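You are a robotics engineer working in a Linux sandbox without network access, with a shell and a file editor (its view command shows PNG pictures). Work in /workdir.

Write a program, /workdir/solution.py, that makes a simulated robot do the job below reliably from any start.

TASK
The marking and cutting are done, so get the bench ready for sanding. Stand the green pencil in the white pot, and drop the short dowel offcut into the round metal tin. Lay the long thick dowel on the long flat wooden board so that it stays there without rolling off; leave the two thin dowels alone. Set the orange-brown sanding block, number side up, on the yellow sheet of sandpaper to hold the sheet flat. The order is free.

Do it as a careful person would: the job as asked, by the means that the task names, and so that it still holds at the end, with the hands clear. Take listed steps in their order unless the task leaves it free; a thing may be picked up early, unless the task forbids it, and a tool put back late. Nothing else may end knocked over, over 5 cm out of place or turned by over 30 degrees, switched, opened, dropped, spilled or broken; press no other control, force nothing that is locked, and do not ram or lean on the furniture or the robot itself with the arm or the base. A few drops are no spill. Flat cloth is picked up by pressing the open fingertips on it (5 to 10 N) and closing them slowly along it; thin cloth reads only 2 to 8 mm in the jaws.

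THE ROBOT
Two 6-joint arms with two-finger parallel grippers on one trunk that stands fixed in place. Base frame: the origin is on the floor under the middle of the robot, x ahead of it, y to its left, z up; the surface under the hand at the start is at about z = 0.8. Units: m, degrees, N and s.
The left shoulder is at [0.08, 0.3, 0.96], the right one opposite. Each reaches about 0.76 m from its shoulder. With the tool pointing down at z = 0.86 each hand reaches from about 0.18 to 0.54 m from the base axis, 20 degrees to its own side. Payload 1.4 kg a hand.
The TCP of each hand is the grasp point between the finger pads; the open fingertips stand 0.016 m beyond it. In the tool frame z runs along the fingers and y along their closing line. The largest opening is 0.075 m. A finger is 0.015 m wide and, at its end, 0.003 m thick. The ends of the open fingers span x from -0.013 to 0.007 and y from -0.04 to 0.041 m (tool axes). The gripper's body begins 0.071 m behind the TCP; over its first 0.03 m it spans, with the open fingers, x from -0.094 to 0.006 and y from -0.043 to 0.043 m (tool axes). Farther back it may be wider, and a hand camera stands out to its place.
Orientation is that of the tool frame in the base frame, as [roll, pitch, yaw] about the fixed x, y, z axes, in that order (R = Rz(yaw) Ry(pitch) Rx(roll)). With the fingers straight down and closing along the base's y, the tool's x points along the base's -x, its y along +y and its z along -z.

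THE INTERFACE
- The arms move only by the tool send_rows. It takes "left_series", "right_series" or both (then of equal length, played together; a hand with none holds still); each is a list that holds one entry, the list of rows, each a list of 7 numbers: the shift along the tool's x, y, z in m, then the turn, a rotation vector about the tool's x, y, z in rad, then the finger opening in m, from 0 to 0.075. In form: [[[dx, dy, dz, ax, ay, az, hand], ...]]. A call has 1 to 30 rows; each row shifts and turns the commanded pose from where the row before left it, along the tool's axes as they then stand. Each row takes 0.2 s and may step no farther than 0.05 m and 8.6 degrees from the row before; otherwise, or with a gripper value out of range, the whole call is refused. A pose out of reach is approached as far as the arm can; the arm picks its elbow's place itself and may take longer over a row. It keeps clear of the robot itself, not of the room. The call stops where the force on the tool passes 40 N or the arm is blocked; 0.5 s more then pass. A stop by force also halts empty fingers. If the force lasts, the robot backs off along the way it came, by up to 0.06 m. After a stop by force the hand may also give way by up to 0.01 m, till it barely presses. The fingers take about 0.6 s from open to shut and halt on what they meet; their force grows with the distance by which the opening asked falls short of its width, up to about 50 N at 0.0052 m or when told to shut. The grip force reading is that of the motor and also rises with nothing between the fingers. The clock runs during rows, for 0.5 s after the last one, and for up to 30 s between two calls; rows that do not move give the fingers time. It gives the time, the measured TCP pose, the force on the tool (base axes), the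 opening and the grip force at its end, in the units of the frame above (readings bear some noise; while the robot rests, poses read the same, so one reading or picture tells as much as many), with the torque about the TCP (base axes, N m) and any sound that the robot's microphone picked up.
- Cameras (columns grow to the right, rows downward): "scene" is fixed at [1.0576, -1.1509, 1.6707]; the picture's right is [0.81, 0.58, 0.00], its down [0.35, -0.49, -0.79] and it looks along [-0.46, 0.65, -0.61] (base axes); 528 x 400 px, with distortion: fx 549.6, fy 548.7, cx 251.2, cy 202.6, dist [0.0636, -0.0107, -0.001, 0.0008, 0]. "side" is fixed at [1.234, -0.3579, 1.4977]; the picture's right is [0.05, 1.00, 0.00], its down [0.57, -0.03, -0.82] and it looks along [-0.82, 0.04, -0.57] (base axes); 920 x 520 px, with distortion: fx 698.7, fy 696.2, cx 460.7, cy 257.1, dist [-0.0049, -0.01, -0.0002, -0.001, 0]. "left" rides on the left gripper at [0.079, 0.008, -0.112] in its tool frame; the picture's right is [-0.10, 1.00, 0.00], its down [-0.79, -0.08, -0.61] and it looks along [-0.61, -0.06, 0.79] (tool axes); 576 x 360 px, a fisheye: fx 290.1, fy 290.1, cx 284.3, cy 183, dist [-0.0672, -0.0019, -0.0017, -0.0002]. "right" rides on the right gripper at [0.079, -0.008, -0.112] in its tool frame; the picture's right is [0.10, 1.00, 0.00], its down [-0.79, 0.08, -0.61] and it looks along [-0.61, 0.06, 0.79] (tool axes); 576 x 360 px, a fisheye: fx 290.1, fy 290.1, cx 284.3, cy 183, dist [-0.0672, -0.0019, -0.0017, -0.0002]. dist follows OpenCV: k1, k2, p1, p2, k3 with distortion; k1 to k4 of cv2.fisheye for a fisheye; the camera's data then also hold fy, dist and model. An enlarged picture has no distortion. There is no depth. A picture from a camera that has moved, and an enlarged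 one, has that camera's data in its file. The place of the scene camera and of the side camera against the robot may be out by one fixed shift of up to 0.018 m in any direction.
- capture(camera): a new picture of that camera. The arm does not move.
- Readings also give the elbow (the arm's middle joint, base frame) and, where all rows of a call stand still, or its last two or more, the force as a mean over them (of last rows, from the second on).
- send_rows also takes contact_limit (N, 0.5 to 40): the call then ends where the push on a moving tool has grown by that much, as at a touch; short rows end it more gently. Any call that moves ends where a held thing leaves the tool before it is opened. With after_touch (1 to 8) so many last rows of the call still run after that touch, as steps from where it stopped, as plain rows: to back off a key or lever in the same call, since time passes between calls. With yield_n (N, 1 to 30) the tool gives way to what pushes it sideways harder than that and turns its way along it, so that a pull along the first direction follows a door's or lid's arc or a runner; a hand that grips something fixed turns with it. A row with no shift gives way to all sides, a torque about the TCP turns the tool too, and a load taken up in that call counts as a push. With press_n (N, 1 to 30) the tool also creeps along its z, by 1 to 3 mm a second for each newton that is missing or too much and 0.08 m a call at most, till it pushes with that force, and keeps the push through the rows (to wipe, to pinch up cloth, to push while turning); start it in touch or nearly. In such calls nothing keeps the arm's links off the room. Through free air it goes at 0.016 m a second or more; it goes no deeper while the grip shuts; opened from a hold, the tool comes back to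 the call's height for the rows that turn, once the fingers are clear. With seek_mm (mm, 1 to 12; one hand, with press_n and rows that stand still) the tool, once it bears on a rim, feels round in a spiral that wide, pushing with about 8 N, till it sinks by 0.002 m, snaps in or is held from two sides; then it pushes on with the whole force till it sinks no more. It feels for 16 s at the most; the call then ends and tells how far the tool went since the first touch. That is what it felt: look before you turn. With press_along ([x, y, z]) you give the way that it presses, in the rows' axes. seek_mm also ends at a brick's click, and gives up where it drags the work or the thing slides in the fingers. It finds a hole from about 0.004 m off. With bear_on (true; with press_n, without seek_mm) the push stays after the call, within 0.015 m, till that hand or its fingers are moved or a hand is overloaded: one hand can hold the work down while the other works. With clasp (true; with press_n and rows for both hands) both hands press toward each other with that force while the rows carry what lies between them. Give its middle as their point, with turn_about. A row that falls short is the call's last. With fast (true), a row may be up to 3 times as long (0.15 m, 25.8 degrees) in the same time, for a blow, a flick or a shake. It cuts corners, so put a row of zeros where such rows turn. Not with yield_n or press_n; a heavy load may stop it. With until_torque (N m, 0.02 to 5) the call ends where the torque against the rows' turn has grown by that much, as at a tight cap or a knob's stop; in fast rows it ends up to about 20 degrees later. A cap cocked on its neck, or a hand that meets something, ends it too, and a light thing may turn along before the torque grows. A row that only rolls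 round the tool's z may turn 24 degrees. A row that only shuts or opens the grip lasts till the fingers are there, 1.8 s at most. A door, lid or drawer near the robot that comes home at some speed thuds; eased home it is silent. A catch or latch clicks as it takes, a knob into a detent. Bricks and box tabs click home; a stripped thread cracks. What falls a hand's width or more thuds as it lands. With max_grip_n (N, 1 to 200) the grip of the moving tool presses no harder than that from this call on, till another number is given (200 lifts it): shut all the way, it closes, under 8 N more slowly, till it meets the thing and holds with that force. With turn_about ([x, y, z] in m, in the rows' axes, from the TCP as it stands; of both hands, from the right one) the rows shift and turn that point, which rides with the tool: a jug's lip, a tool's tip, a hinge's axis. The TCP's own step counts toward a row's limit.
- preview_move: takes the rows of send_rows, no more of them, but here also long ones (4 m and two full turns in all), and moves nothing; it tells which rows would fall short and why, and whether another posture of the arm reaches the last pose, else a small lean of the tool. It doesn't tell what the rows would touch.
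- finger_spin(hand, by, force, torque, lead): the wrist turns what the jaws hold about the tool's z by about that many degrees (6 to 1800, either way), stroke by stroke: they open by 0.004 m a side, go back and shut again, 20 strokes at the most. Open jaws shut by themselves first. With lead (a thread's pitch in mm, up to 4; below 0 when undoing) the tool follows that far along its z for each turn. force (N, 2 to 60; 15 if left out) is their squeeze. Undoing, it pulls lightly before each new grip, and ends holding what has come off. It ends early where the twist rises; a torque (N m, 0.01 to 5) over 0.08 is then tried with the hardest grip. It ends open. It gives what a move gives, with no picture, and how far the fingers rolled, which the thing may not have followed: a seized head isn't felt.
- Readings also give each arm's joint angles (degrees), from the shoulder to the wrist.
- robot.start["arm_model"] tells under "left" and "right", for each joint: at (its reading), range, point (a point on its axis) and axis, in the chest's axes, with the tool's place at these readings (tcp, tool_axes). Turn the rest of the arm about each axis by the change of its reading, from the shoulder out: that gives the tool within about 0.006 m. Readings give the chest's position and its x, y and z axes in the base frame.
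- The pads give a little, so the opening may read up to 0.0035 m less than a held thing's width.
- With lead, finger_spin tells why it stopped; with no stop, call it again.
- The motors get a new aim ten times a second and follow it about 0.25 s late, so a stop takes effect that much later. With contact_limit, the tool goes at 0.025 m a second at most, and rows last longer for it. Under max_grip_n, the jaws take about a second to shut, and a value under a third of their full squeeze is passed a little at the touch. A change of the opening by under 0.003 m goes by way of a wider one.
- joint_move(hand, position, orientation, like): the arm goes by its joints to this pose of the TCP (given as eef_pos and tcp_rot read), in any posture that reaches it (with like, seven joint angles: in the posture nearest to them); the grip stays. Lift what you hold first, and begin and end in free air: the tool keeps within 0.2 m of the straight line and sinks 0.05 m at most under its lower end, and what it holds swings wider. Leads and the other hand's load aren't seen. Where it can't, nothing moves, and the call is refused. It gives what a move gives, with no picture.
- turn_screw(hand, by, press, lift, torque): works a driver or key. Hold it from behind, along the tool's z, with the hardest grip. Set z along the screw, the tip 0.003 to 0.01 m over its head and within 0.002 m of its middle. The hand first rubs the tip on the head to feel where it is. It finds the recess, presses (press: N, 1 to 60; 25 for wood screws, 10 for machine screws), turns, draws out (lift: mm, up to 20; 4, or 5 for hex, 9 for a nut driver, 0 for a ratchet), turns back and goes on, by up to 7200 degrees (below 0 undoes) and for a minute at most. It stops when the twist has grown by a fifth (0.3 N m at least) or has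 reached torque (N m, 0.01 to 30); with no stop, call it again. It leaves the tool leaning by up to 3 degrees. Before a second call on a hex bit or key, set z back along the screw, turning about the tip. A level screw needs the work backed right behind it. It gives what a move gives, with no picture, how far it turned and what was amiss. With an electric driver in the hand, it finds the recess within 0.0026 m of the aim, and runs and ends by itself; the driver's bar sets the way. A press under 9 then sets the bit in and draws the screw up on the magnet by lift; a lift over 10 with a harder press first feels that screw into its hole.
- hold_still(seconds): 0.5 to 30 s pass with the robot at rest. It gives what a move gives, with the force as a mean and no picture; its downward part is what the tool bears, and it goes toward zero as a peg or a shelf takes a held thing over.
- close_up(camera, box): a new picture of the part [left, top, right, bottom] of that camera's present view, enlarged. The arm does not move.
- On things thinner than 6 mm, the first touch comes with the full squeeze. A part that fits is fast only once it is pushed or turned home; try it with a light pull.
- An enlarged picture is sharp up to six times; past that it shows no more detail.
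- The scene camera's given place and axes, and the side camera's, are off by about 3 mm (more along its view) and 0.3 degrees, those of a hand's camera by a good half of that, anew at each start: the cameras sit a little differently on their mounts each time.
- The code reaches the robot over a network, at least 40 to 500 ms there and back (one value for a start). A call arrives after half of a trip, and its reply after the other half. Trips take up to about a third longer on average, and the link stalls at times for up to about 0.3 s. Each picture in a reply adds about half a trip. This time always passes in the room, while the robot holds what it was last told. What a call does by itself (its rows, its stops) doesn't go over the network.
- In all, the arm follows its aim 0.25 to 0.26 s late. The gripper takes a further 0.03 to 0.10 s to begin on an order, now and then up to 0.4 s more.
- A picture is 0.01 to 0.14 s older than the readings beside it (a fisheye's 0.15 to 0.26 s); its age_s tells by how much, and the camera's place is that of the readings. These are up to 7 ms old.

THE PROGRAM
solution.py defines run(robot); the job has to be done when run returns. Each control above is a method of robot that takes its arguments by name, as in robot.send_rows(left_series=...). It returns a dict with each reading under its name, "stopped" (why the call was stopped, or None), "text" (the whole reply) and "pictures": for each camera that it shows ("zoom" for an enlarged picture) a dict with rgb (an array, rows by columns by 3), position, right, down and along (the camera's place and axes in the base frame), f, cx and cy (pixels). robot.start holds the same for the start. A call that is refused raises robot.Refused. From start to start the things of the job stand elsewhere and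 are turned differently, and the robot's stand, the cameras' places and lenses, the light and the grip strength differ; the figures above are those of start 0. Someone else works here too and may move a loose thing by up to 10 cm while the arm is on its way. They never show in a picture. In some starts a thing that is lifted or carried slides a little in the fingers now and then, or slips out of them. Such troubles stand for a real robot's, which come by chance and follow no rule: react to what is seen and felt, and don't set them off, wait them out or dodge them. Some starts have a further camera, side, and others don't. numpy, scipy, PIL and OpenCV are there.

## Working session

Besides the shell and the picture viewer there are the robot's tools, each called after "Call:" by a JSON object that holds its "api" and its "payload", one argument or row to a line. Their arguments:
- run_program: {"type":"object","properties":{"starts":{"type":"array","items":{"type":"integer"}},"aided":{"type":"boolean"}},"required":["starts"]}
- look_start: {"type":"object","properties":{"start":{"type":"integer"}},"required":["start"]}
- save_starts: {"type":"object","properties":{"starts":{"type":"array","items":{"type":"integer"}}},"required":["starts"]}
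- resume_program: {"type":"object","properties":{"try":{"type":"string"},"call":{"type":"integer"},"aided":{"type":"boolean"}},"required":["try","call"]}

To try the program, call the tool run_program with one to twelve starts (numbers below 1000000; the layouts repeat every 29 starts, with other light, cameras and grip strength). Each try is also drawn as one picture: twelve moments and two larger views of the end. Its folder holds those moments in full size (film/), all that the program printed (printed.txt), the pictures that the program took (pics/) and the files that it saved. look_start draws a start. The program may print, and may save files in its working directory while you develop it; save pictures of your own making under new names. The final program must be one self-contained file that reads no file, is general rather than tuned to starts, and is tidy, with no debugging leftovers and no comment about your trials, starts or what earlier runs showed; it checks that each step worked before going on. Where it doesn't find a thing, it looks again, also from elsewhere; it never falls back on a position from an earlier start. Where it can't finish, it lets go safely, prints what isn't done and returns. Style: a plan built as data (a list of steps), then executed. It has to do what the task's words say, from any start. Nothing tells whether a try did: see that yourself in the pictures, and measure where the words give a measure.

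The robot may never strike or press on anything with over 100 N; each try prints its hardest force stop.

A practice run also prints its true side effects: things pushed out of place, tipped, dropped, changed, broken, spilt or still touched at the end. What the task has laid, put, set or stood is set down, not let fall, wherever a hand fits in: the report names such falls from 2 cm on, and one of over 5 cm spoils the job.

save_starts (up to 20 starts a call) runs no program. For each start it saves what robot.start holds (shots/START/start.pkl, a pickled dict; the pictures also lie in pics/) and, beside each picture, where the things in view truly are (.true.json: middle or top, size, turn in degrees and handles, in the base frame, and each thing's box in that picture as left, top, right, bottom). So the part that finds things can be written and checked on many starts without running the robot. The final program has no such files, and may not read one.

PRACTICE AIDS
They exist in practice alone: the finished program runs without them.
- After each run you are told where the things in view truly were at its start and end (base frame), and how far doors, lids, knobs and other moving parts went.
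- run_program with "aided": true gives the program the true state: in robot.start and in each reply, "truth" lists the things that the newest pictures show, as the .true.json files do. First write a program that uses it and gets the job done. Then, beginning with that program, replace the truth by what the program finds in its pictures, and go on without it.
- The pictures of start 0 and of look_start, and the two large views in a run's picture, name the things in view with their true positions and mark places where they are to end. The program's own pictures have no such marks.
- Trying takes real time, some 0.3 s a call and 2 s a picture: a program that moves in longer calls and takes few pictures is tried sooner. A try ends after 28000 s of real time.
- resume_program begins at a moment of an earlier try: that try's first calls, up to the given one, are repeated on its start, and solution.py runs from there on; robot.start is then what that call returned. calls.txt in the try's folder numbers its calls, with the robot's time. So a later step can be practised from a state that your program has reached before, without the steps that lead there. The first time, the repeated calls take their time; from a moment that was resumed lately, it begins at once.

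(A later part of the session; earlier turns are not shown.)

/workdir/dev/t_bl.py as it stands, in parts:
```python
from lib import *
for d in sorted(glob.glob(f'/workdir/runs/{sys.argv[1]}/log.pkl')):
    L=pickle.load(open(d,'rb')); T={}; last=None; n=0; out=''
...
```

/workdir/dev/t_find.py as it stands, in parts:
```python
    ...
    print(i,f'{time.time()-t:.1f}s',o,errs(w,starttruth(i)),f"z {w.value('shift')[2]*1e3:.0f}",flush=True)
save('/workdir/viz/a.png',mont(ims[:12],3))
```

Call:
{"api": "run_program", "payload": {
  "starts": [320,321,322,323,324,325,326,327,328,329,330,331]
}}

```text
start 320: the program ran to its end; ended at 334 s after 177 calls; force stops 0; side effects: none; picture: runs/029_start320/film.png
truly, at the start (base frame, m): pencil middle [0.52, -0.36, 0.804], turned 90.0 degrees; pen pot middle [0.648, -0.51, 0.85], turned -112.0 degrees; dowel end middle [0.67, -0.424, 0.815], turned 175.0 degrees; scrap tin middle [0.62, -0.252, 0.835], turned -135.0 degrees; thick four-spot dowel middle [0.45, -0.33, 0.816], turned 90.0 degrees; backer board top top [0.331, -0.332, 0.838], turned 93.0 degrees; coarse sanding block middle [0.551, 0.134, 0.816], turned 5.0 degrees; sandpaper sheet middle [0.57, -0.11, 0.8], its own corners [[0.649, -0.154, 0.8], [0.629, -0.041, 0.8], [0.491, -0.065, 0.8], [0.511, -0.179, 0.8]], 100% lying open; tape measure middle [0.34, 0.32, 0.833], turned 110.0 degrees; sander switch middle [0.451, 0.507, 0.887], slid to 0.0 (shut 0.0, open 0.016); palm sander middle [0.415, 0.524, 0.867], turned 164.0 degrees; battery pack middle [0.339, 0.568, 0.885], turned 162.0 degrees; cordless drill middle [0.399, -0.858, 0.936], turned -62.0 degrees; battery pack middle [0.398, -0.856, 0.823], turned -62.0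 degrees; drill direction switch middle [0.401, -0.85, 0.962], slid to 0.006 (shut -0.006, open 0.006); fine sanding block middle [0.7, 0.33, 0.816], turned 82.0 degrees
truly, at the end (base frame, m): pencil middle [0.63, -0.507, 0.882], turned -7.0 degrees; pen pot middle [0.648, -0.51, 0.85], turned -112.0 degrees; dowel end middle [0.594, -0.254, 0.82], turned -90.0 degrees; scrap tin middle [0.62, -0.252, 0.835], turned -135.0 degrees; thick four-spot dowel middle [0.333, -0.331, 0.854], turned 93.0 degrees; backer board top top [0.331, -0.332, 0.838], turned 93.0 degrees; coarse sanding block middle [0.567, -0.108, 0.816], turned -20.0 degrees; sandpaper sheet middle [0.57, -0.11, 0.8], its own corners [[0.649, -0.154, 0.8], [0.629, -0.041, 0.8], [0.491, -0.065, 0.8], [0.511, -0.179, 0.8]], 100% lying open; tape measure middle [0.34, 0.32, 0.833], turned 110.0 degrees; backer board middle [0.331, -0.332, 0.819], turned 93.0 degrees; sander switch middle [0.451, 0.507, 0.887], slid to 0.0 (shut 0.0, open 0.016); palm sander middle [0.415, 0.524, 0.867], turned 164.0 degrees
truly, parts that move: sander switch slides from 0 (shut) to 16 (open) mm: 0 at the start, 0 to 0 on the way, 0 at the end; drill direction switch slides from -6 (shut) to 6 (open) mm: 6 at the start, 6 to 6 on the way, 6 at the end; drill trigger slides from 0 (shut) to 10 (open) mm: -0 at the start, -0 to -0 on the way, -0 at the end; drill speed switch slides from 0 (shut) to 14 (open) mm: 0 at the start, 0 to 0 on the way, 0 at the end; spare bar clamp release lever turns from 0 (shut) to 22 (open) degrees: -0 at the start, -0 to -0 on the way, -0 at the end; spare bar clamp trigger turns from 0 (shut) to 24 (open) degrees: -0 at the start, -0 to -0 on the way, -0 at the end
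The bench is ready for sanding.

start 321: the program ran to its end; ended at 404 s after 179 calls; force stops 0; side effects: none; picture: runs/029_start321/film.png
truly, at the start (base frame, m): pencil middle [0.53, -0.292, 0.804], turned -91.0 degrees; pen pot middle [0.607, -0.566, 0.85], turned -43.0 degrees; dowel end middle [0.622, -0.398, 0.815], turned 8.0 degrees; scrap tin middle [0.652, -0.274, 0.835], turned 149.0 degrees; thick four-spot dowel middle [0.45, -0.28, 0.816], turned 90.0 degrees; backer board top top [0.331, -0.282, 0.838], turned 93.0 degrees; coarse sanding block middle [0.645, 0.124, 0.816], turned -69.0 degrees; sandpaper sheet middle [0.57, -0.06, 0.8], its own corners [[0.649, -0.104, 0.8], [0.629, 0.009, 0.8], [0.491, -0.015, 0.8], [0.511, -0.129, 0.8]], 100% lying open; tape measure middle [0.34, 0.37, 0.833], turned 110.0 degrees; sander switch middle [0.451, 0.557, 0.887], slid to 0.0 (shut 0.0, open 0.016); cordless drill middle [0.399, -0.808, 0.936], turned -62.0 degrees; battery pack middle [0.398, -0.806, 0.823], turned -62.0 degrees; drill direction switch middle [0.401, -0.8, 0.962], slid to 0.006 (shut -0.006, open 0.006); palm sander middle [0.415, 0.574, 0.867], turned 164.0 degrees; drill trigger middle [0.406, -0.822, 0.95], slid to -0.0 (shut 0.0, open 0.01); fine sanding block middle [0.7, 0.38, 0.816], turned 82.0 degrees
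truly, at the end (base frame, m): pencil middle [0.589, -0.571, 0.882], turned 0.0 degrees; pen pot middle [0.607, -0.566, 0.85], turned -43.0 degrees; dowel end middle [0.674, -0.264, 0.82], turned 119.0 degrees; scrap tin middle [0.652, -0.274, 0.835], turned 149.0 degrees; thick four-spot dowel middle [0.332, -0.282, 0.854], turned 93.0 degrees; backer board top top [0.331, -0.282, 0.838], turned 93.0 degrees; coarse sanding block middle [0.568, -0.06, 0.816], turned 10.0 degrees; sandpaper sheet middle [0.568, -0.06, 0.8], its own corners [[0.647, -0.105, 0.8], [0.627, 0.009, 0.8], [0.489, -0.016, 0.801], [0.509, -0.129, 0.8]], 100% lying open; tape measure middle [0.34, 0.37, 0.833], turned 110.0 degrees; backer board middle [0.331, -0.282, 0.819], turned 93.0 degrees; palm sander middle [0.415, 0.574, 0.867], turned 164.0 degrees
truly, parts that move: sander switch slides from 0 (shut) to 16 (open) mm: 0 at the start, 0 to 0 on the way, 0 at the end; drill direction switch slides from -6 (shut) to 6 (open) mm: 6 at the start, 6 to 6 on the way, 6 at the end; drill trigger slides from 0 (shut) to 10 (open) mm: -0 at the start, -0 to -0 on the way, -0 at the end; drill speed switch slides from 0 (shut) to 14 (open) mm: 0 at the start, 0 to 0 on the way, 0 at the end; spare bar clamp release lever turns from 0 (shut) to 22 (open) degrees: -0 at the start, -0 to -0 on the way, -0 at the end; drill chuck turns from 0 (shut) to 360 (open) degrees: 0 at the start, 0 to 0 on the way, 0 at the end; spare bar clamp trigger turns from 0 (shut) to 24 (open) degrees: -0 at the start, -0 to -0 on the way, -0 at the end
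The bench is ready for sanding.

start 322: the program ran to its end; ended at 315 s after 176 calls; force stops 0; side effects: none; picture: runs/029_start322/film.png
truly, at the start (base frame, m): pencil middle [0.452, -0.45, 0.804], turned -78.0 degrees; pen pot middle [0.48, -0.685, 0.85], turned -99.0 degrees; dowel end middle [0.59, -0.559, 0.815], turned -86.0 degrees; scrap tin middle [0.547, -0.447, 0.835], turned 172.0 degrees; thick four-spot dowel middle [0.4, -0.43, 0.816], turned 90.0 degrees; backer board top top [0.281, -0.432, 0.838], turned 93.0 degrees; coarse sanding block middle [0.531, -0.033, 0.816], turned 36.0 degrees; sandpaper sheet middle [0.52, -0.21, 0.8], its own corners [[0.599, -0.254, 0.8], [0.579, -0.141, 0.8], [0.441, -0.165, 0.8], [0.461, -0.279, 0.8]], 100% lying open; sander switch middle [0.401, 0.407, 0.887], slid to 0.0 (shut 0.0, open 0.016); palm sander middle [0.365, 0.424, 0.867], turned 164.0 degrees; tape measure middle [0.29, 0.22, 0.833], turned 110.0 degrees; battery pack middle [0.289, 0.468, 0.885], turned 162.0 degrees; backer board middle [0.281, -0.432, 0.819], turned 93.0 degrees; fine sanding block middle [0.65, 0.23, 0.816], turned 82.0 degrees; cordless drill middle [0.349, -0.958, 0.936], turned -62.0 degrees; battery pack middle [0.348, -0.956, 0.823], turned -62.0 degrees
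truly, at the end (base frame, m): pencil middle [0.476, -0.667, 0.882], turned -66.0 degrees; pen pot middle [0.48, -0.685, 0.85], turned -98.0 degrees; dowel end middle [0.542, -0.422, 0.82], turned -162.0 degrees; scrap tin middle [0.547, -0.447, 0.835], turned 172.0 degrees; thick four-spot dowel middle [0.28, -0.433, 0.854], turned 93.0 degrees; backer board top top [0.281, -0.432, 0.838], turned 93.0 degrees; coarse sanding block middle [0.504, -0.211, 0.816], turned 8.0 degrees; sandpaper sheet middle [0.52, -0.21, 0.8], its own corners [[0.598, -0.255, 0.8], [0.579, -0.142, 0.8], [0.441, -0.165, 0.801], [0.461, -0.279, 0.8]], 100% lying open; sander switch middle [0.401, 0.407, 0.887], slid to 0.0 (shut 0.0, open 0.016); battery pack middle [0.289, 0.468, 0.885], turned 162.0 degrees; tape measure middle [0.29, 0.22, 0.833], turned 110.0 degrees; palm sander middle [0.365, 0.424, 0.867], turned 164.0 degrees; backer board middle [0.281, -0.432, 0.819], turned 93.0 degrees; fine sanding block middle [0.65, 0.23, 0.816], turned 82.0 degrees
truly, parts that move: sander switch slides from 0 (shut) to 16 (open) mm: 0 at the start, 0 to 0 on the way, 0 at the end; drill direction switch slides from -6 (shut) to 6 (open) mm: 6 at the start, 6 to 6 on the way, 6 at the end; drill speed switch slides from 0 (shut) to 14 (open) mm: 0 at the start, 0 to 0 on the way, 0 at the end; drill trigger slides from 0 (shut) to 10 (open) mm: -0 at the start, -0 to -0 on the way, -0 at the end
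The bench is ready for sanding.

start 323: the program ran to its end; ended at 370 s after 196 calls; force stops 0; side effects: none; picture: runs/029_start323/film.png
truly, at the start (base frame, m): pencil middle [0.466, -0.316, 0.804], turned -90.0 degrees; pen pot middle [0.539, -0.66, 0.85], turned 46.0 degrees; dowel end middle [0.525, -0.365, 0.815], turned 159.0 degrees; scrap tin middle [0.603, -0.263, 0.835], turned -56.0 degrees; thick four-spot dowel middle [0.4, -0.33, 0.816], turned 90.0 degrees; backer board top top [0.281, -0.332, 0.838], turned 93.0 degrees; coarse sanding block middle [0.473, 0.158, 0.816], turned 4.0 degrees; sandpaper sheet middle [0.52, -0.11, 0.8], its own corners [[0.599, -0.154, 0.8], [0.579, -0.041, 0.8], [0.441, -0.065, 0.8], [0.461, -0.179, 0.8]], 100% lying open; tape measure middle [0.29, 0.32, 0.833], turned 110.0 degrees; backer board middle [0.281, -0.332, 0.819], turned 93.0 degrees; sander switch middle [0.401, 0.507, 0.887], slid to 0.0 (shut 0.0, open 0.016); palm sander middle [0.365, 0.524, 0.867], turned 164.0 degrees; fine sanding block middle [0.65, 0.33, 0.816], turned 82.0 degrees; battery pack middle [0.289, 0.568, 0.885], turned 162.0 degrees; thin dowel middle [0.697, -0.24, 0.808], turned 90.0 degrees; thin dowel middle [0.736, -0.27, 0.808], turned 90.0 degrees
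truly, at the end (base frame, m): pencil middle [0.538, -0.659, 0.895], turned 152.0 degrees; pen pot middle [0.539, -0.66, 0.85], turned 46.0 degrees; dowel end middle [0.615, -0.272, 0.819], turned -120.0 degrees; scrap tin middle [0.603, -0.263, 0.835], turned -56.0 degrees; thick four-spot dowel middle [0.281, -0.334, 0.854], turned 93.0 degrees; backer board top top [0.281, -0.332, 0.838], turned 93.0 degrees; coarse sanding block middle [0.512, -0.113, 0.816], turned 8.0 degrees; sandpaper sheet middle [0.509, -0.113, 0.8], its own corners [[0.587, -0.158, 0.8], [0.568, -0.045, 0.8], [0.43, -0.067, 0.801], [0.449, -0.181, 0.8]], 100% lying open; tape measure middle [0.29, 0.32, 0.833], turned 110.0 degrees; backer board middle [0.281, -0.332, 0.819], turned 93.0 degrees; sander switch middle [0.401, 0.507, 0.887], slid to 0.0 (shut 0.0, open 0.016); palm sander middle [0.365, 0.524, 0.867], turned 164.0 degrees; battery pack middle [0.289, 0.568, 0.885], turned 162.0 degrees; fine sanding block middle [0.65, 0.33, 0.816], turned 82.0 degrees
truly, parts that move: sander switch slides from 0 (shut) to 16 (open) mm: 0 at the start, 0 to 0 on the way, 0 at the end; drill direction switch slides from -6 (shut) to 6 (open) mm: 6 at the start, 6 to 6 on the way, 6 at the end; drill speed switch slides from 0 (shut) to 14 (open) mm: 0 at the start, 0 to 0 on the way, 0 at the end; drill trigger slides from 0 (shut) to 10 (open) mm: -0 at the start, -0 to -0 on the way, -0 at the end; spare bar clamp release lever turns from 0 (shut) to 22 (open) degrees: -0 at the start, -0 to -0 on the way, -0 at the end; spare bar clamp trigger turns from 0 (shut) to 24 (open) degrees: -0 at the start, -0 to -0 on the way, -0 at the end
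The bench is ready for sanding.

start 324: the program ran to its end; ended at 367 s after 192 calls; force stops 0; side effects: none; picture: runs/029_start324/film.png
truly, at the start (base frame, m): pencil middle [0.54, -0.43, 0.804], turned -101.0 degrees; pen pot middle [0.579, -0.671, 0.85], turned 146.0 degrees; dowel end middle [0.675, -0.527, 0.815], turned 1.0 degrees; scrap tin middle [0.65, -0.366, 0.835], turned -120.0 degrees; thick four-spot dowel middle [0.45, -0.38, 0.816], turned 90.0 degrees; backer board top top [0.331, -0.382, 0.838], turned 93.0 degrees; coarse sanding block middle [0.546, 0.065, 0.816], turned -72.0 degrees; sandpaper sheet middle [0.57, -0.16, 0.8], its own corners [[0.649, -0.204, 0.8], [0.629, -0.091, 0.8], [0.491, -0.115, 0.8], [0.511, -0.229, 0.8]], 100% lying open; tape measure middle [0.34, 0.27, 0.833], turned 110.0 degrees; sander switch middle [0.451, 0.457, 0.887], slid to 0.0 (shut 0.0, open 0.016); palm sander middle [0.415, 0.474, 0.867], turned 164.0 degrees; battery pack middle [0.339, 0.518, 0.885], turned 162.0 degrees; backer board middle [0.331, -0.382, 0.819], turned 93.0 degrees; fine sanding block middle [0.7, 0.28, 0.816], turned 82.0 degrees; cordless drill middle [0.399, -0.908, 0.936], turned -62.0 degrees; battery pack middle [0.398, -0.906, 0.823], turned -62.0 degrees
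truly, at the end (base frame, m): pencil middle [0.593, -0.684, 0.883], turned -45.0 degrees; pen pot middle [0.579, -0.671, 0.85], turned 146.0 degrees; dowel end middle [0.623, -0.37, 0.819], turned 105.0 degrees; scrap tin middle [0.65, -0.366, 0.835], turned -120.0 degrees; thick four-spot dowel middle [0.333, -0.383, 0.854], turned 93.0 degrees; backer board top top [0.331, -0.382, 0.838], turned 93.0 degrees; coarse sanding block middle [0.557, -0.15, 0.816], turned -35.0 degrees; sandpaper sheet middle [0.569, -0.16, 0.8], its own corners [[0.649, -0.204, 0.8], [0.628, -0.091, 0.8], [0.49, -0.116, 0.8], [0.511, -0.229, 0.8]], 100% lying open; tape measure middle [0.34, 0.27, 0.833], turned 110.0 degrees; backer board middle [0.331, -0.382, 0.819], turned 93.0 degrees; sander switch middle [0.451, 0.457, 0.887], slid to 0.0 (shut 0.0, open 0.016); battery pack middle [0.339, 0.518, 0.885], turned 162.0 degrees; palm sander middle [0.415, 0.474, 0.867], turned 164.0 degrees
truly, parts that move: sander switch slides from 0 (shut) to 16 (open) mm: 0 at the start, 0 to 0 on the way, 0 at the end; drill direction switch slides from -6 (shut) to 6 (open) mm: 6 at the start, 6 to 6 on the way, 6 at the end; drill speed switch slides from 0 (shut) to 14 (open) mm: 0 at the start, 0 to 0 on the way, 0 at the end; drill trigger slides from 0 (shut) to 10 (open) mm: -0 at the start, -0 to -0 on the way, -0 at the end; spare bar clamp release lever turns from 0 (shut) to 22 (open) degrees: -0 at the start, -0 to -0 on the way, -0 at the end
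The bench is ready for sanding.

start 325: the program ran to its end; ended at 434 s after 214 calls; force stops 0; side effects: none; picture: runs/029_start325/film.png
truly, at the start (base frame, m): pencil middle [0.57, -0.41, 0.804], turned 90.0 degrees; pen pot middle [0.638, -0.644, 0.85], turned 31.0 degrees; dowel end middle [0.643, -0.517, 0.815], turned 57.0 degrees; scrap tin middle [0.657, -0.343, 0.835], turned 28.0 degrees; thick four-spot dowel middle [0.495, -0.283, 0.816], turned 92.0 degrees; backer board top top [0.381, -0.382, 0.838], turned 93.0 degrees; coarse sanding block middle [0.694, 0.007, 0.816], turned 89.0 degrees; sandpaper sheet middle [0.62, -0.16, 0.8], its own corners [[0.699, -0.204, 0.8], [0.679, -0.091, 0.8], [0.541, -0.115, 0.8], [0.561, -0.229, 0.8]], 100% lying open; tape measure middle [0.39, 0.27, 0.833], turned 110.0 degrees; sander switch middle [0.501, 0.457, 0.887], slid to 0.0 (shut 0.0, open 0.016); palm sander middle [0.465, 0.474, 0.867], turned 164.0 degrees; battery pack middle [0.389, 0.518, 0.885], turned 162.0 degrees; backer board middle [0.381, -0.382, 0.819], turned 93.0 degrees; fine sanding block middle [0.75, 0.28, 0.816], turned 82.0 degrees; cordless drill middle [0.449, -0.908, 0.936], turned -62.0 degrees; battery pack middle [0.448, -0.906, 0.823], turned -62.0 degrees
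truly, at the end (base frame, m): pencil middle [0.625, -0.631, 0.883], turned 135.0 degrees; pen pot middle [0.638, -0.644, 0.85], turned 31.0 degrees; dowel end middle [0.664, -0.342, 0.819], turned 96.0 degrees; scrap tin middle [0.657, -0.343, 0.835], turned 28.0 degrees; thick four-spot dowel middle [0.381, -0.38, 0.854], turned 93.0 degrees; backer board top top [0.381, -0.382, 0.838], turned 93.0 degrees; coarse sanding block middle [0.621, -0.16, 0.816], turned 21.0 degrees; sandpaper sheet middle [0.623, -0.159, 0.8], its own corners [[0.701, -0.204, 0.8], [0.682, -0.09, 0.8], [0.544, -0.114, 0.801], [0.563, -0.227, 0.8]], 100% lying open; tape measure middle [0.39, 0.27, 0.833], turned 110.0 degrees; backer board middle [0.381, -0.382, 0.819], turned 93.0 degrees; battery pack middle [0.389, 0.518, 0.885], turned 162.0 degrees; sander switch middle [0.501, 0.457, 0.887], slid to 0.0 (shut 0.0, open 0.016); palm sander middle [0.465, 0.474, 0.867], turned 164.0 degrees
truly, parts that move: sander switch slides from 0 (shut) to 16 (open) mm: 0 at the start, 0 to 0 on the way, 0 at the end; drill direction switch slides from -6 (shut) to 6 (open) mm: 6 at the start, 6 to 6 on the way, 6 at the end; spare bar clamp release lever turns from 0 (shut) to 22 (open) degrees: -0 at the start, -0 to -0 on the way, -0 at the end; drill speed switch slides from 0 (shut) to 14 (open) mm: 0 at the start, 0 to 0 on the way, 0 at the end; drill trigger slides from 0 (shut) to 10 (open) mm: -0 at the start, -0 to -0 on the way, -0 at the end
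The bench is ready for sanding.

start 326: the program ran to its end; ended at 335 s after 199 calls; force stops 0; side effects: none; picture: runs/029_start326/film.png
truly, at the start (base frame, m): pencil middle [0.484, -0.411, 0.804], turned 74.0 degrees; pen pot middle [0.549, -0.708, 0.85], turned 169.0 degrees; dowel end middle [0.536, -0.529, 0.815], turned 25.0 degrees; scrap tin middle [0.593, -0.436, 0.835], turned 179.0 degrees; thick four-spot dowel middle [0.4, -0.43, 0.816], turned 90.0 degrees; backer board top top [0.281, -0.432, 0.838], turned 93.0 degrees; coarse sanding block middle [0.496, 0.008, 0.816], turned 11.0 degrees; sandpaper sheet middle [0.52, -0.21, 0.8], its own corners [[0.599, -0.254, 0.8], [0.579, -0.141, 0.8], [0.441, -0.165, 0.8], [0.461, -0.279, 0.8]], 100% lying open; sander switch middle [0.401, 0.407, 0.887], slid to 0.0 (shut 0.0, open 0.016); tape measure middle [0.29, 0.22, 0.833], turned 110.0 degrees; palm sander middle [0.365, 0.424, 0.867], turned 164.0 degrees; battery pack middle [0.289, 0.468, 0.885], turned 162.0 degrees; backer board middle [0.281, -0.432, 0.819], turned 93.0 degrees; fine sanding block middle [0.65, 0.23, 0.816], turned 82.0 degrees; cordless drill middle [0.349, -0.958, 0.936], turned -62.0 degrees; battery pack middle [0.348, -0.956, 0.823], turned -62.0 degrees
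truly, at the end (base frame, m): pencil middle [0.546, -0.707, 0.895], turned 123.0 degrees; pen pot middle [0.549, -0.708, 0.85], turned 169.0 degrees; dowel end middle [0.601, -0.443, 0.819], turned 121.0 degrees; scrap tin middle [0.593, -0.436, 0.835], turned 179.0 degrees; thick four-spot dowel middle [0.28, -0.432, 0.854], turned 93.0 degrees; backer board top top [0.281, -0.432, 0.838], turned 93.0 degrees; coarse sanding block middle [0.505, -0.212, 0.816], turned 12.0 degrees; sandpaper sheet middle [0.506, -0.212, 0.8], its own corners [[0.585, -0.256, 0.8], [0.564, -0.143, 0.8], [0.427, -0.168, 0.801], [0.448, -0.282, 0.8]], 100% lying open; sander switch middle [0.401, 0.407, 0.887], slid to 0.0 (shut 0.0, open 0.016); tape measure middle [0.29, 0.22, 0.833], turned 110.0 degrees; palm sander middle [0.365, 0.424, 0.867], turned 164.0 degrees; backer board middle [0.281, -0.432, 0.819], turned 93.0 degrees; fine sanding block middle [0.65, 0.23, 0.816], turned 82.0 degrees
truly, parts that move: sander switch slides from 0 (shut) to 16 (open) mm: 0 at the start, 0 to 0 on the way, 0 at the end; drill direction switch slides from -6 (shut) to 6 (open) mm: 6 at the start, 6 to 6 on the way, 6 at the end; spare bar clamp release lever turns from 0 (shut) to 22 (open) degrees: -0 at the start, -0 to -0 on the way, -0 at the end; drill speed switch slides from 0 (shut) to 14 (open) mm: 0 at the start, 0 to 0 on the way, 0 at the end; drill chuck turns from 0 (shut) to 360 (open) degrees: 0 at the start, 0 to 0 on the way, 0 at the end; spare bar clamp trigger turns from 0 (shut) to 24 (open) degrees: -0 at the start, -0 to -0 on the way, -0 at the end; spare bar clamp sliding jaw slides from 0 (shut) to 155 (open) mm: 35 at the start, 35 to 35 on the way, 35 at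 the end
While trying to set the sanding block on the sandpaper: the block slipped out of the fingers
The bench is ready for sanding.

start 327: the program ran to its end; ended at 350 s after 178 calls; force stops 0; side effects: none; picture: runs/029_start327/film.png
truly, at the start (base frame, m): pencil middle [0.51, -0.346, 0.804], turned -74.0 degrees; pen pot middle [0.648, -0.613, 0.85], turned 61.0 degrees; dowel end middle [0.661, -0.405, 0.815], turned 97.0 degrees; scrap tin middle [0.616, -0.257, 0.835], turned -21.0 degrees; thick four-spot dowel middle [0.45, -0.33, 0.816], turned 90.0 degrees; backer board top top [0.331, -0.332, 0.838], turned 93.0 degrees; coarse sanding block middle [0.582, 0.129, 0.816], turned 102.0 degrees; sandpaper sheet middle [0.57, -0.11, 0.8], its own corners [[0.649, -0.154, 0.8], [0.629, -0.041, 0.8], [0.491, -0.065, 0.8], [0.511, -0.179, 0.8]], 100% lying open; tape measure middle [0.34, 0.32, 0.833], turned 110.0 degrees; sander switch middle [0.451, 0.507, 0.887], slid to 0.0 (shut 0.0, open 0.016); palm sander middle [0.415, 0.524, 0.867], turned 164.0 degrees; battery pack middle [0.339, 0.568, 0.885], turned 162.0 degrees; cordless drill middle [0.399, -0.858, 0.936], turned -62.0 degrees; battery pack middle [0.398, -0.856, 0.823], turned -62.0 degrees; fine sanding block middle [0.7, 0.33, 0.816], turned 82.0 degrees; drill direction switch middle [0.401, -0.85, 0.962], slid to 0.006 (shut -0.006, open 0.006)
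truly, at the end (base frame, m): pencil middle [0.632, -0.621, 0.882], turned 21.0 degrees; pen pot middle [0.648, -0.613, 0.85], turned 61.0 degrees; dowel end middle [0.593, -0.261, 0.82], turned 72.0 degrees; scrap tin middle [0.616, -0.257, 0.835], turned -21.0 degrees; thick four-spot dowel middle [0.329, -0.33, 0.854], turned 93.0 degrees; backer board top top [0.331, -0.332, 0.838], turned 93.0 degrees; coarse sanding block middle [0.567, -0.107, 0.816], turned 169.0 degrees; sandpaper sheet middle [0.57, -0.111, 0.8], its own corners [[0.649, -0.155, 0.8], [0.629, -0.042, 0.8], [0.491, -0.066, 0.8], [0.511, -0.179, 0.8]], 100% lying open; tape measure middle [0.34, 0.32, 0.833], turned 110.0 degrees; backer board middle [0.331, -0.332, 0.819], turned 93.0 degrees; sander switch middle [0.451, 0.507, 0.887], slid to 0.0 (shut 0.0, open 0.016); battery pack middle [0.339, 0.568, 0.885], turned 162.0 degrees; palm sander middle [0.415, 0.524, 0.867], turned 164.0 degrees
truly, parts that move: sander switch slides from 0 (shut) to 16 (open) mm: 0 at the start, 0 to 0 on the way, 0 at the end; drill direction switch slides from -6 (shut) to 6 (open) mm: 6 at the start, 6 to 6 on the way, 6 at the end; drill trigger slides from 0 (shut) to 10 (open) mm: -0 at the start, -0 to -0 on the way, -0 at the end; drill speed switch slides from 0 (shut) to 14 (open) mm: 0 at the start, 0 to 0 on the way, 0 at the end; spare bar clamp release lever turns from 0 (shut) to 22 (open) degrees: -0 at the start, -0 to -0 on the way, -0 at the end; spare bar clamp trigger turns from 0 (shut) to 24 (open) degrees: -0 at the start, -0 to -0 on the way, -0 at the end; spare bar clamp sliding jaw slides from 0 (shut) to 155 (open) mm: 35 at the start, 35 to 35 on the way, 35 at the end
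The bench is ready for sanding.

start 328: the program ran to its end; ended at 517 s after 276 calls; force stops 0; side effects: none; picture: runs/029_start328/film.png
truly, at the start (base frame, m): pencil middle [0.457, -0.264, 0.804], turned 76.0 degrees; pen pot middle [0.528, -0.622, 0.85], turned 133.0 degrees; dowel end middle [0.636, -0.506, 0.815], turned -145.0 degrees; scrap tin middle [0.586, -0.388, 0.835], turned -111.0 degrees; thick four-spot dowel middle [0.4, -0.33, 0.816], turned 90.0 degrees; backer board top top [0.281, -0.332, 0.838], turned 93.0 degrees; coarse sanding block middle [0.532, 0.08, 0.816], turned 26.0 degrees; sandpaper sheet middle [0.52, -0.11, 0.8], its own corners [[0.599, -0.154, 0.8], [0.579, -0.041, 0.8], [0.441, -0.065, 0.8], [0.461, -0.179, 0.8]], 100% lying open; tape measure middle [0.29, 0.32, 0.833], turned 110.0 degrees; backer board middle [0.281, -0.332, 0.819], turned 93.0 degrees; sander switch middle [0.401, 0.507, 0.887], slid to 0.0 (shut 0.0, open 0.016); palm sander middle [0.365, 0.524, 0.867], turned 164.0 degrees; fine sanding block middle [0.65, 0.33, 0.816], turned 82.0 degrees; battery pack middle [0.289, 0.568, 0.885], turned 162.0 degrees; thin dowel middle [0.697, -0.24, 0.808], turned 90.0 degrees; thin dowel middle [0.736, -0.27, 0.808], turned 90.0 degrees
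truly, at the end (base frame, m): pencil middle [0.526, -0.64, 0.882], turned 86.0 degrees; pen pot middle [0.528, -0.622, 0.85], turned 133.0 degrees; scrap tin middle [0.586, -0.388, 0.835], turned -111.0 degrees; thick four-spot dowel middle [0.28, -0.333, 0.854], turned 94.0 degrees; backer board top top [0.281, -0.332, 0.838], turned 93.0 degrees; coarse sanding block middle [0.554, -0.108, 0.816], turned 12.0 degrees; sandpaper sheet middle [0.555, -0.107, 0.8], its own corners [[0.635, -0.149, 0.8], [0.611, -0.036, 0.8], [0.474, -0.066, 0.801], [0.499, -0.178, 0.8]], 100% lying open; tape measure middle [0.29, 0.32, 0.833], turned 110.0 degrees; backer board middle [0.281, -0.332, 0.819], turned 93.0 degrees; palm sander middle [0.365, 0.524, 0.867], turned 164.0 degrees; battery pack middle [0.289, 0.568, 0.885], turned 162.0 degrees; fine sanding block middle [0.65, 0.33, 0.816], turned 82.0 degrees
truly, parts that move: sander switch slides from 0 (shut) to 16 (open) mm: 0 at the start, 0 to 0 on the way, 0 at the end; drill direction switch slides from -6 (shut) to 6 (open) mm: 6 at the start, 6 to 6 on the way, 6 at the end; spare bar clamp release lever turns from 0 (shut) to 22 (open) degrees: -0 at the start, -0 to -0 on the way, -0 at the end; drill speed switch slides from 0 (shut) to 14 (open) mm: 0 at the start, 0 to 0 on the way, 0 at the end; drill chuck turns from 0 (shut) to 360 (open) degrees: 0 at the start, 0 to 0 on the way, 0 at the end; drill trigger slides from 0 (shut) to 10 (open) mm: -0 at the start, -0 to -0 on the way, -0 at the end
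While trying to set the sanding block on the sandpaper: the sheet cannot be found
The bench is ready for sanding.

start 329: the program ran to its end; ended at 509 s after 290 calls; force stops 0; side effects: none; picture: runs/029_start329/film.png
truly, at the start (base frame, m): pencil middle [0.536, -0.406, 0.804], turned 81.0 degrees; pen pot middle [0.602, -0.611, 0.85], turned 47.0 degrees; dowel end middle [0.635, -0.515, 0.815], turned -63.0 degrees; scrap tin middle [0.631, -0.3, 0.835], turned 73.0 degrees; thick four-spot dowel middle [0.45, -0.38, 0.816], turned 90.0 degrees; backer board top top [0.331, -0.382, 0.838], turned 93.0 degrees; coarse sanding block middle [0.564, -0.007, 0.816], turned -18.0 degrees; sandpaper sheet middle [0.57, -0.16, 0.8], its own corners [[0.649, -0.204, 0.8], [0.629, -0.091, 0.8], [0.491, -0.115, 0.8], [0.511, -0.229, 0.8]], 100% lying open; tape measure middle [0.34, 0.27, 0.833], turned 110.0 degrees; sander switch middle [0.451, 0.457, 0.887], slid to 0.0 (shut 0.0, open 0.016); palm sander middle [0.415, 0.474, 0.867], turned 164.0 degrees; battery pack middle [0.339, 0.518, 0.885], turned 162.0 degrees; backer board middle [0.331, -0.382, 0.819], turned 93.0 degrees; fine sanding block middle [0.7, 0.28, 0.816], turned 82.0 degrees; cordless drill middle [0.399, -0.908, 0.936], turned -62.0 degrees; battery pack middle [0.398, -0.906, 0.823], turned -62.0 degrees
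truly, at the end (base frame, m): pencil middle [0.527, -0.55, 0.883], turned -134.0 degrees; pen pot middle [0.54, -0.536, 0.85], turned 48.0 degrees; dowel end middle [0.605, -0.294, 0.82], turned -108.0 degrees; scrap tin middle [0.631, -0.3, 0.835], turned 73.0 degrees; thick four-spot dowel middle [0.333, -0.382, 0.854], turned 93.0 degrees; backer board top top [0.331, -0.382, 0.838], turned 93.0 degrees; coarse sanding block middle [0.569, -0.16, 0.816], turned 11.0 degrees; sandpaper sheet middle [0.57, -0.16, 0.8], its own corners [[0.649, -0.205, 0.8], [0.629, -0.091, 0.8], [0.491, -0.115, 0.801], [0.511, -0.229, 0.8]], 100% lying open; tape measure middle [0.34, 0.27, 0.833], turned 110.0 degrees; backer board middle [0.331, -0.382, 0.819], turned 93.0 degrees; sander switch middle [0.451, 0.457, 0.887], slid to 0.0 (shut 0.0, open 0.016); palm sander middle [0.415, 0.474, 0.867], turned 164.0 degrees
truly, parts that move: sander switch slides from 0 (shut) to 16 (open) mm: 0 at the start, 0 to 0 on the way, 0 at the end; drill direction switch slides from -6 (shut) to 6 (open) mm: 6 at the start, 6 to 6 on the way, 6 at the end; spare bar clamp release lever turns from 0 (shut) to 22 (open) degrees: -0 at the start, -0 to -0 on the way, -0 at the end; drill trigger slides from 0 (shut) to 10 (open) mm: -0 at the start, -0 to -0 on the way, -0 at the end; drill speed switch slides from 0 (shut) to 14 (open) mm: 0 at the start, 0 to 0 on the way, 0 at the end
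While trying to lay the thick dowel on the board: the dowel slipped out of the fingers
While trying to lay the thick dowel on the board: the dowel slipped out of the fingers
While trying to stand the pencil in the pot: the pencil slipped out of the fingers
The bench is ready for sanding.

start 330: the program ran to its end; ended at 300 s after 176 calls; force stops 0; side effects: none; picture: runs/029_start330/film.png
truly, at the start (base frame, m): pencil middle [0.592, -0.512, 0.804], turned 3.0 degrees; pen pot middle [0.637, -0.647, 0.85], turned 115.0 degrees; dowel end middle [0.543, -0.434, 0.815], turned -131.0 degrees; scrap tin middle [0.648, -0.328, 0.835], turned 84.0 degrees; thick four-spot dowel middle [0.433, -0.406, 0.816], turned 91.0 degrees; backer board top top [0.331, -0.382, 0.838], turned 93.0 degrees; coarse sanding block middle [0.578, 0.034, 0.816], turned 52.0 degrees; sandpaper sheet middle [0.57, -0.16, 0.8], its own corners [[0.649, -0.204, 0.8], [0.629, -0.091, 0.8], [0.491, -0.115, 0.8], [0.511, -0.229, 0.8]], 100% lying open; tape measure middle [0.34, 0.27, 0.833], turned 110.0 degrees; sander switch middle [0.451, 0.457, 0.887], slid to 0.0 (shut 0.0, open 0.016); palm sander middle [0.415, 0.474, 0.867], turned 164.0 degrees; battery pack middle [0.339, 0.518, 0.885], turned 162.0 degrees; backer board middle [0.331, -0.382, 0.819], turned 93.0 degrees; fine sanding block middle [0.7, 0.28, 0.816], turned 82.0 degrees; cordless drill middle [0.399, -0.908, 0.936], turned -62.0 degrees; battery pack middle [0.398, -0.906, 0.823], turned -62.0 degrees
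truly, at the end (base frame, m): pencil middle [0.619, -0.648, 0.882], turned 3.0 degrees; pen pot middle [0.637, -0.647, 0.85], turned 115.0 degrees; dowel end middle [0.659, -0.335, 0.819], turned -178.0 degrees; scrap tin middle [0.648, -0.328, 0.835], turned 84.0 degrees; thick four-spot dowel middle [0.333, -0.381, 0.854], turned 93.0 degrees; backer board top top [0.331, -0.382, 0.838], turned 93.0 degrees; coarse sanding block middle [0.576, -0.16, 0.816], turned 10.0 degrees; sandpaper sheet middle [0.57, -0.16, 0.8], its own corners [[0.649, -0.204, 0.8], [0.629, -0.091, 0.8], [0.491, -0.116, 0.801], [0.511, -0.229, 0.8]], 100% lying open; tape measure middle [0.34, 0.27, 0.833], turned 110.0 degrees; backer board middle [0.331, -0.382, 0.819], turned 93.0 degrees; sander switch middle [0.451, 0.457, 0.887], slid to 0.0 (shut 0.0, open 0.016); battery pack middle [0.339, 0.518, 0.885], turned 162.0 degrees; palm sander middle [0.415, 0.474, 0.867], turned 164.0 degrees
truly, parts that move: sander switch slides from 0 (shut) to 16 (open) mm: 0 at the start, 0 to 0 on the way, 0 at the end; drill direction switch slides from -6 (shut) to 6 (open) mm: 6 at the start, 6 to 6 on the way, 6 at the end; drill speed switch slides from 0 (shut) to 14 (open) mm: 0 at the start, 0 to 0 on the way, 0 at the end; drill trigger slides from 0 (shut) to 10 (open) mm: -0 at the start, -0 to -0 on the way, -0 at the end; spare bar clamp release lever turns from 0 (shut) to 22 (open) degrees: -0 at the start, -0 to -0 on the way, -0 at the end
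The bench is ready for sanding.

start 331: the program ran to its end; ended at 325 s after 195 calls; force stops 0; side effects: none; picture: runs/029_start331/film.png
truly, at the start (base frame, m): pencil middle [0.461, -0.38, 0.804], turned -90.0 degrees; pen pot middle [0.519, -0.536, 0.85], turned 63.0 degrees; dowel end middle [0.619, -0.417, 0.815], turned 76.0 degrees; scrap tin middle [0.602, -0.314, 0.835], turned 65.0 degrees; thick four-spot dowel middle [0.395, -0.305, 0.816], turned -90.0 degrees; backer board top top [0.281, -0.382, 0.838], turned 93.0 degrees; coarse sanding block middle [0.569, 0.058, 0.816], turned -150.0 degrees; sandpaper sheet middle [0.52, -0.16, 0.8], its own corners [[0.599, -0.204, 0.8], [0.579, -0.091, 0.8], [0.441, -0.115, 0.8], [0.461, -0.229, 0.8]], 100% lying open; tape measure middle [0.29, 0.27, 0.833], turned 110.0 degrees; sander switch middle [0.401, 0.457, 0.887], slid to 0.0 (shut 0.0, open 0.016); backer board middle [0.281, -0.382, 0.819], turned 93.0 degrees; palm sander middle [0.365, 0.474, 0.867], turned 164.0 degrees; battery pack middle [0.289, 0.518, 0.885], turned 162.0 degrees; fine sanding block middle [0.65, 0.28, 0.816], turned 82.0 degrees; thin dowel middle [0.697, -0.29, 0.808], turned 90.0 degrees; thin dowel middle [0.736, -0.32, 0.808], turned 90.0 degrees
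truly, at the end (base frame, m): pencil middle [0.534, -0.548, 0.883], turned -43.0 degrees; pen pot middle [0.519, -0.536, 0.85], turned 63.0 degrees; dowel end middle [0.577, -0.324, 0.82], turned 135.0 degrees; scrap tin middle [0.602, -0.314, 0.835], turned 65.0 degrees; thick four-spot dowel middle [0.281, -0.383, 0.854], turned -87.0 degrees; backer board top top [0.281, -0.382, 0.838], turned 93.0 degrees; coarse sanding block middle [0.517, -0.161, 0.816], turned -170.0 degrees; sandpaper sheet middle [0.52, -0.16, 0.8], its own corners [[0.599, -0.205, 0.8], [0.579, -0.091, 0.8], [0.441, -0.115, 0.801], [0.461, -0.229, 0.8]], 100% lying open; tape measure middle [0.29, 0.27, 0.833], turned 110.0 degrees; sander switch middle [0.401, 0.457, 0.887], slid to 0.0 (shut 0.0, open 0.016); backer board middle [0.281, -0.382, 0.819], turned 93.0 degrees; palm sander middle [0.365, 0.474, 0.867], turned 164.0 degrees; battery pack middle [0.289, 0.518, 0.885], turned 162.0 degrees; fine sanding block middle [0.65, 0.28, 0.816], turned 82.0 degrees
truly, parts that move: sander switch slides from 0 (shut) to 16 (open) mm: 0 at the start, 0 to 0 on the way, 0 at the end; drill direction switch slides from -6 (shut) to 6 (open) mm: 6 at the start, 6 to 6 on the way, 6 at the end; drill speed switch slides from 0 (shut) to 14 (open) mm: 0 at the start, 0 to 0 on the way, 0 at the end
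The bench is ready for sanding.
```

View /workdir/runs/029_start328/film.png

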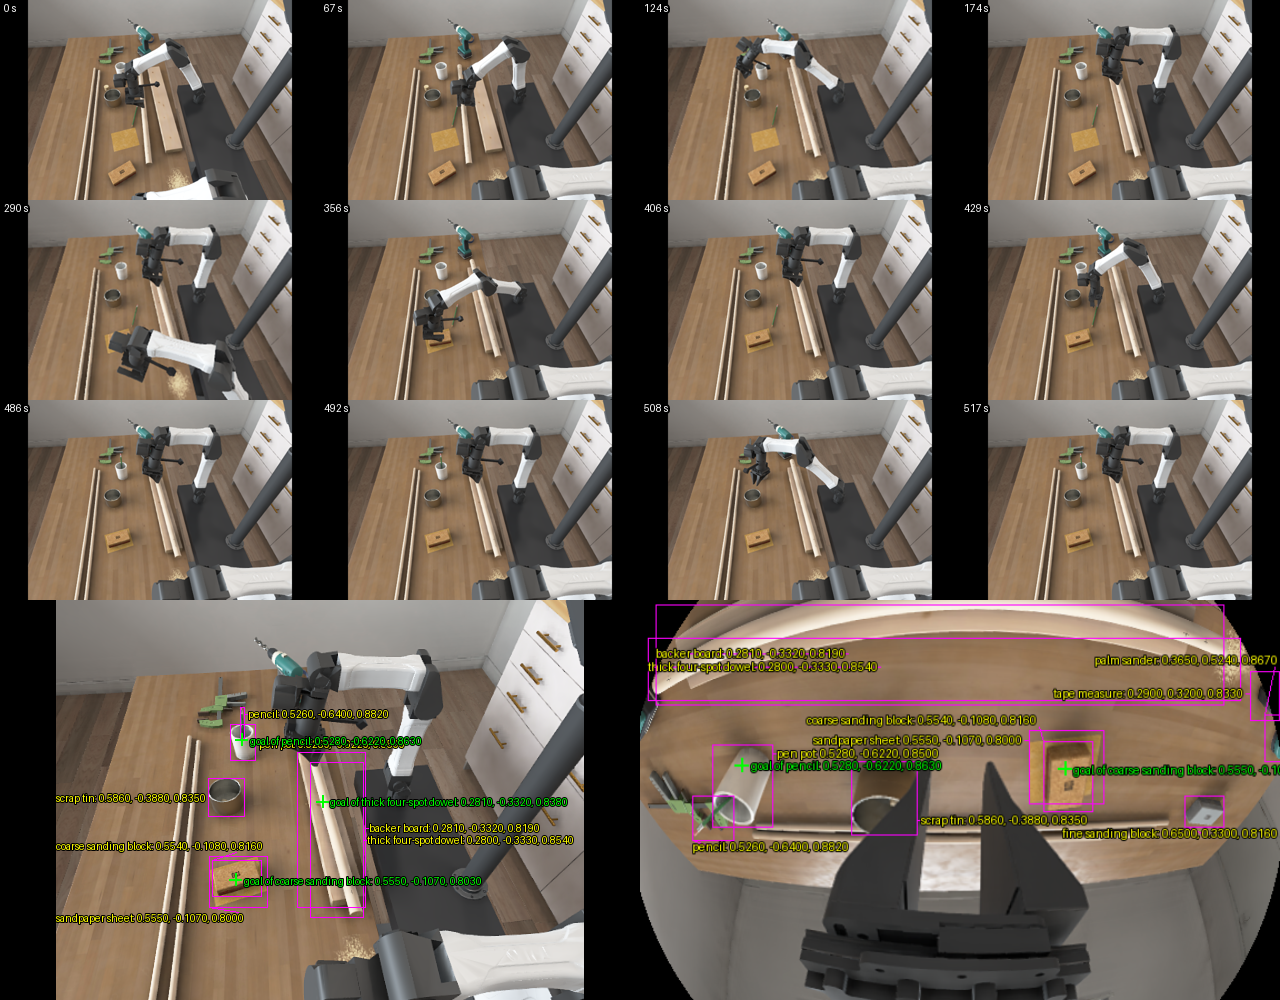

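```bash
cd /workdir/runs/029_start328; ls; ls pics | grep png | tr '\n' ' '; sed -n 85,215p calls.txt | cut -c1-110 | tr '\n' ';' | cut -c1-6000
```

```text
calls.txt
film
film.png
pics
printed.txt
solution.py
000_left.png 000_right.png 000_scene.png 000_side.png 006_scene.png 007_side.png 011_left.png 014_left.png 018_right.png 021_right.png 024_right.png 026_scene.png 030_right.png 031_scene.png 033_right.png 034_scene.png 036_right.png 037_scene.png 045_right.png 048_right.png 049_scene.png 052_right.png 053_scene.png 062_right.png 066_scene.png 068_scene.png 069_scene.png 073_right.png 075_right.png 077_right.png 078_scene.png 086_right.png 090_right.png 091_scene.png 094_right.png 102_right.png 105_scene.png 106_side.png 107_scene.png 108_side.png 110_right.png 111_scene.png 116_right.png 119_right.png 121_right.png 129_right.png 131_right.png 132_right.png 134_scene.png 135_side.png 138_right.png 146_right.png 150_scene.png 151_side.png 152_scene.png 153_side.png 155_right.png 159_right.png 163_right.png 165_right.png 167_right.png 171_left.png 173_left.png 175_scene.png 176_side.png 177_scene.png 178_side.png 180_right.png 184_right.png 186_right.png 188_right.png 191_left.png 194_left.png 196_scene.png 199_right.png 200_scene.png 202_right.png 203_scene.png 205_right.png 206_scene.png 218_right.png 220_right.png 221_scene.png 222_right.png 223_scene.png 224_side.png 226_right.png 227_scene.png 228_right.png 229_scene.png 230_side.png 233_right.png 240_right.png 244_scene.png 246_scene.png 247_scene.png 248_scene.png 251_right.png 252_scene.png 254_right.png 255_scene.png 257_right.png 258_scene.png 265_right.png 269_right.png 271_scene.png 272_right.png 273_scene.png 274_side.png 277_right.png 278_scene.png 285_right.png 287_scene.png 289_scene.png 291_scene.png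 292_scene.png 293_side.png 294_scene.png 295_side.png 297_right.png 299_scene.png 301_scene.png 302_scene.png 303_scene.png 304_side.png 306_scene.png 85 167.0 s capture;86 171.7 s send_rows;87 171.9 s capture;88 172.7 s capture;89 173.7 s capture;90 174.5 s capture;91 182.0 s send_rows;92 182.2 s capture;93 182.8 s capture;94 185.6 s send_rows;95 192.3 s send_rows;96 194.6 s send_rows;97 194.8 s capture;98 198.1 s send_rows;99 199.3 s send_rows;100 199.5 s capture;101 202.0 s send_rows;102 202.2 s capture;103 204.4 s send_rows;104 205.9 s send_rows;105 207.3 s send_rows;106 209.2 s send_rows;107 210.3 s send_rows;108 212.2 s send_rows;109 212.3 s capture;110 216.2 s send_rows;111 216.4 s capture;112 217.2 s capture;113 218.0 s capture;114 218.9 s capture;115 221.0 s send_rows;116 222.6 s send_rows;117 222.8 s capture;118 225.4 s send_rows;119 226.4 s send_rows;120 227.9 s send_rows;121 230.4 s send_rows;122 232.2 s send_rows;123 234.9 s send_rows;124 235.1 s capture;125 240.4 s send_rows;126 242.6 s hold_still;127 242.8 s capture;128 244.0 s capture;129 244.9 s capture;130 245.7 s capture;131 251.9 s send_rows;132 252.1 s capture;133 258.9 s send_rows;134 264.8 s send_rows;135 265.0 s capture;136 272.2 s send_rows;137 273.9 s send_rows;138 274.1 s capture;139 277.3 s send_rows;140 277.5 s capture;141 282.6 s send_rows;142 282.7 s capture;143 286.8 s send_rows;144 289.7 s send_rows;145 289.9 s capture;146 293.0 s send_rows;147 293.2 s capture;148 298.0 s send_rows;149 298.2 s capture;150 298.9 s capture;151 299.9 s capture;152 300.6 s capture;153 307.2 s send_rows;154 307.4 s capture;155 314.6 s send_rows;156 316.3 s send_rows;157 316.5 s capture;158 320.1 s send_rows;159 320.3 s capture;160 325.3 s send_rows;161 325.4 s capture;162 329.4 s send_rows;163 332.3 s send_rows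;164 332.5 s capture;165 335.5 s send_rows;166 335.6 s capture;167 340.5 s send_rows;168 340.7 s capture;169 343.1 s send_rows;170 346.6 s send_rows;171 346.8 s capture;172 347.6 s capture;173 351.1 s send_rows;174 351.3 s capture;175 352.2 s capture;176 354.9 s send_rows;177 355.1 s capture;178 356.1 s capture;179 358.0 s send_rows;180 359.2 s send_rows;181 360.3 s send_rows;182 361.4 s send_rows;183 362.5 s send_rows;184 364.0 s send_rows;185 365.4 s send_rows;186 366.7 s send_rows;187 368.6 s send_rows;188 369.7 s send_rows;189 371.6 s send_rows;190 371.7 s capture;191 373.8 s send_rows;192 374.0 s capture;193 375.5 s capture;194 376.5 s capture;195 377.2 s capture;196 378.1 s capture;197 380.4 s send_rows;198 380.6 s capture;199 381.2 s capture;200 382.0 s capture;201 382.7 s capture;202 383.5 s capture;203 385.6 s send_rows;204 387.3 s send_rows;205 387.4 s capture;206 390.0 s send_rows;207 391.1 s send_rows;208 392.6 s send_rows;209 395.0 s send_rows;210 396.7 s send_rows;211 399.4 s send_rows;212 399.6 s capture;213 403.6 s send_rows;214 405.8 s hold_still;215 406.0 s capture;
```

```bash
cd /workdir/dev; cat > pm.py <<'EOF'
# montage of a run's own pictures: pm.py RUN "name name" cols width
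import sys,cv2,numpy as np,glob
run=glob.glob(f'/workdir/runs/{sys.argv[1]}')[0]; cols,wd=int(sys.argv[3]),int(sys.argv[4]); ims=[]
for n in sys.argv[2].split():
    im=cv2.imread(glob.glob(f'{run}/pics/{n}_*.png')[0]); s=min(wd/im.shape[1],wd*.66/im.shape[0]); im=cv2.resize(im,None,fx=s,fy=s,interpolation=cv2.INTER_CUBIC)
    c=np.zeros((int(wd*.66)+1,wd,3),np.uint8); c[:im.shape[0],:im.shape[1]]=im[:c.shape[0],:wd]; cv2.putText(c,n,(5,22),0,.7,(0,255,255),2); ims.append(c)
while len(ims)%cols: ims.append(ims[0]*0)
cv2.imwrite('/workdir/viz/a.png',np.vstack([np.hstack(ims[i:i+cols]) for i in range(0,len(ims),cols)]))
EOF
python3 pm.py 029_start328 "135 138 146 150 151 155 163 240 297" 3 580
```

```text
(no output)
```

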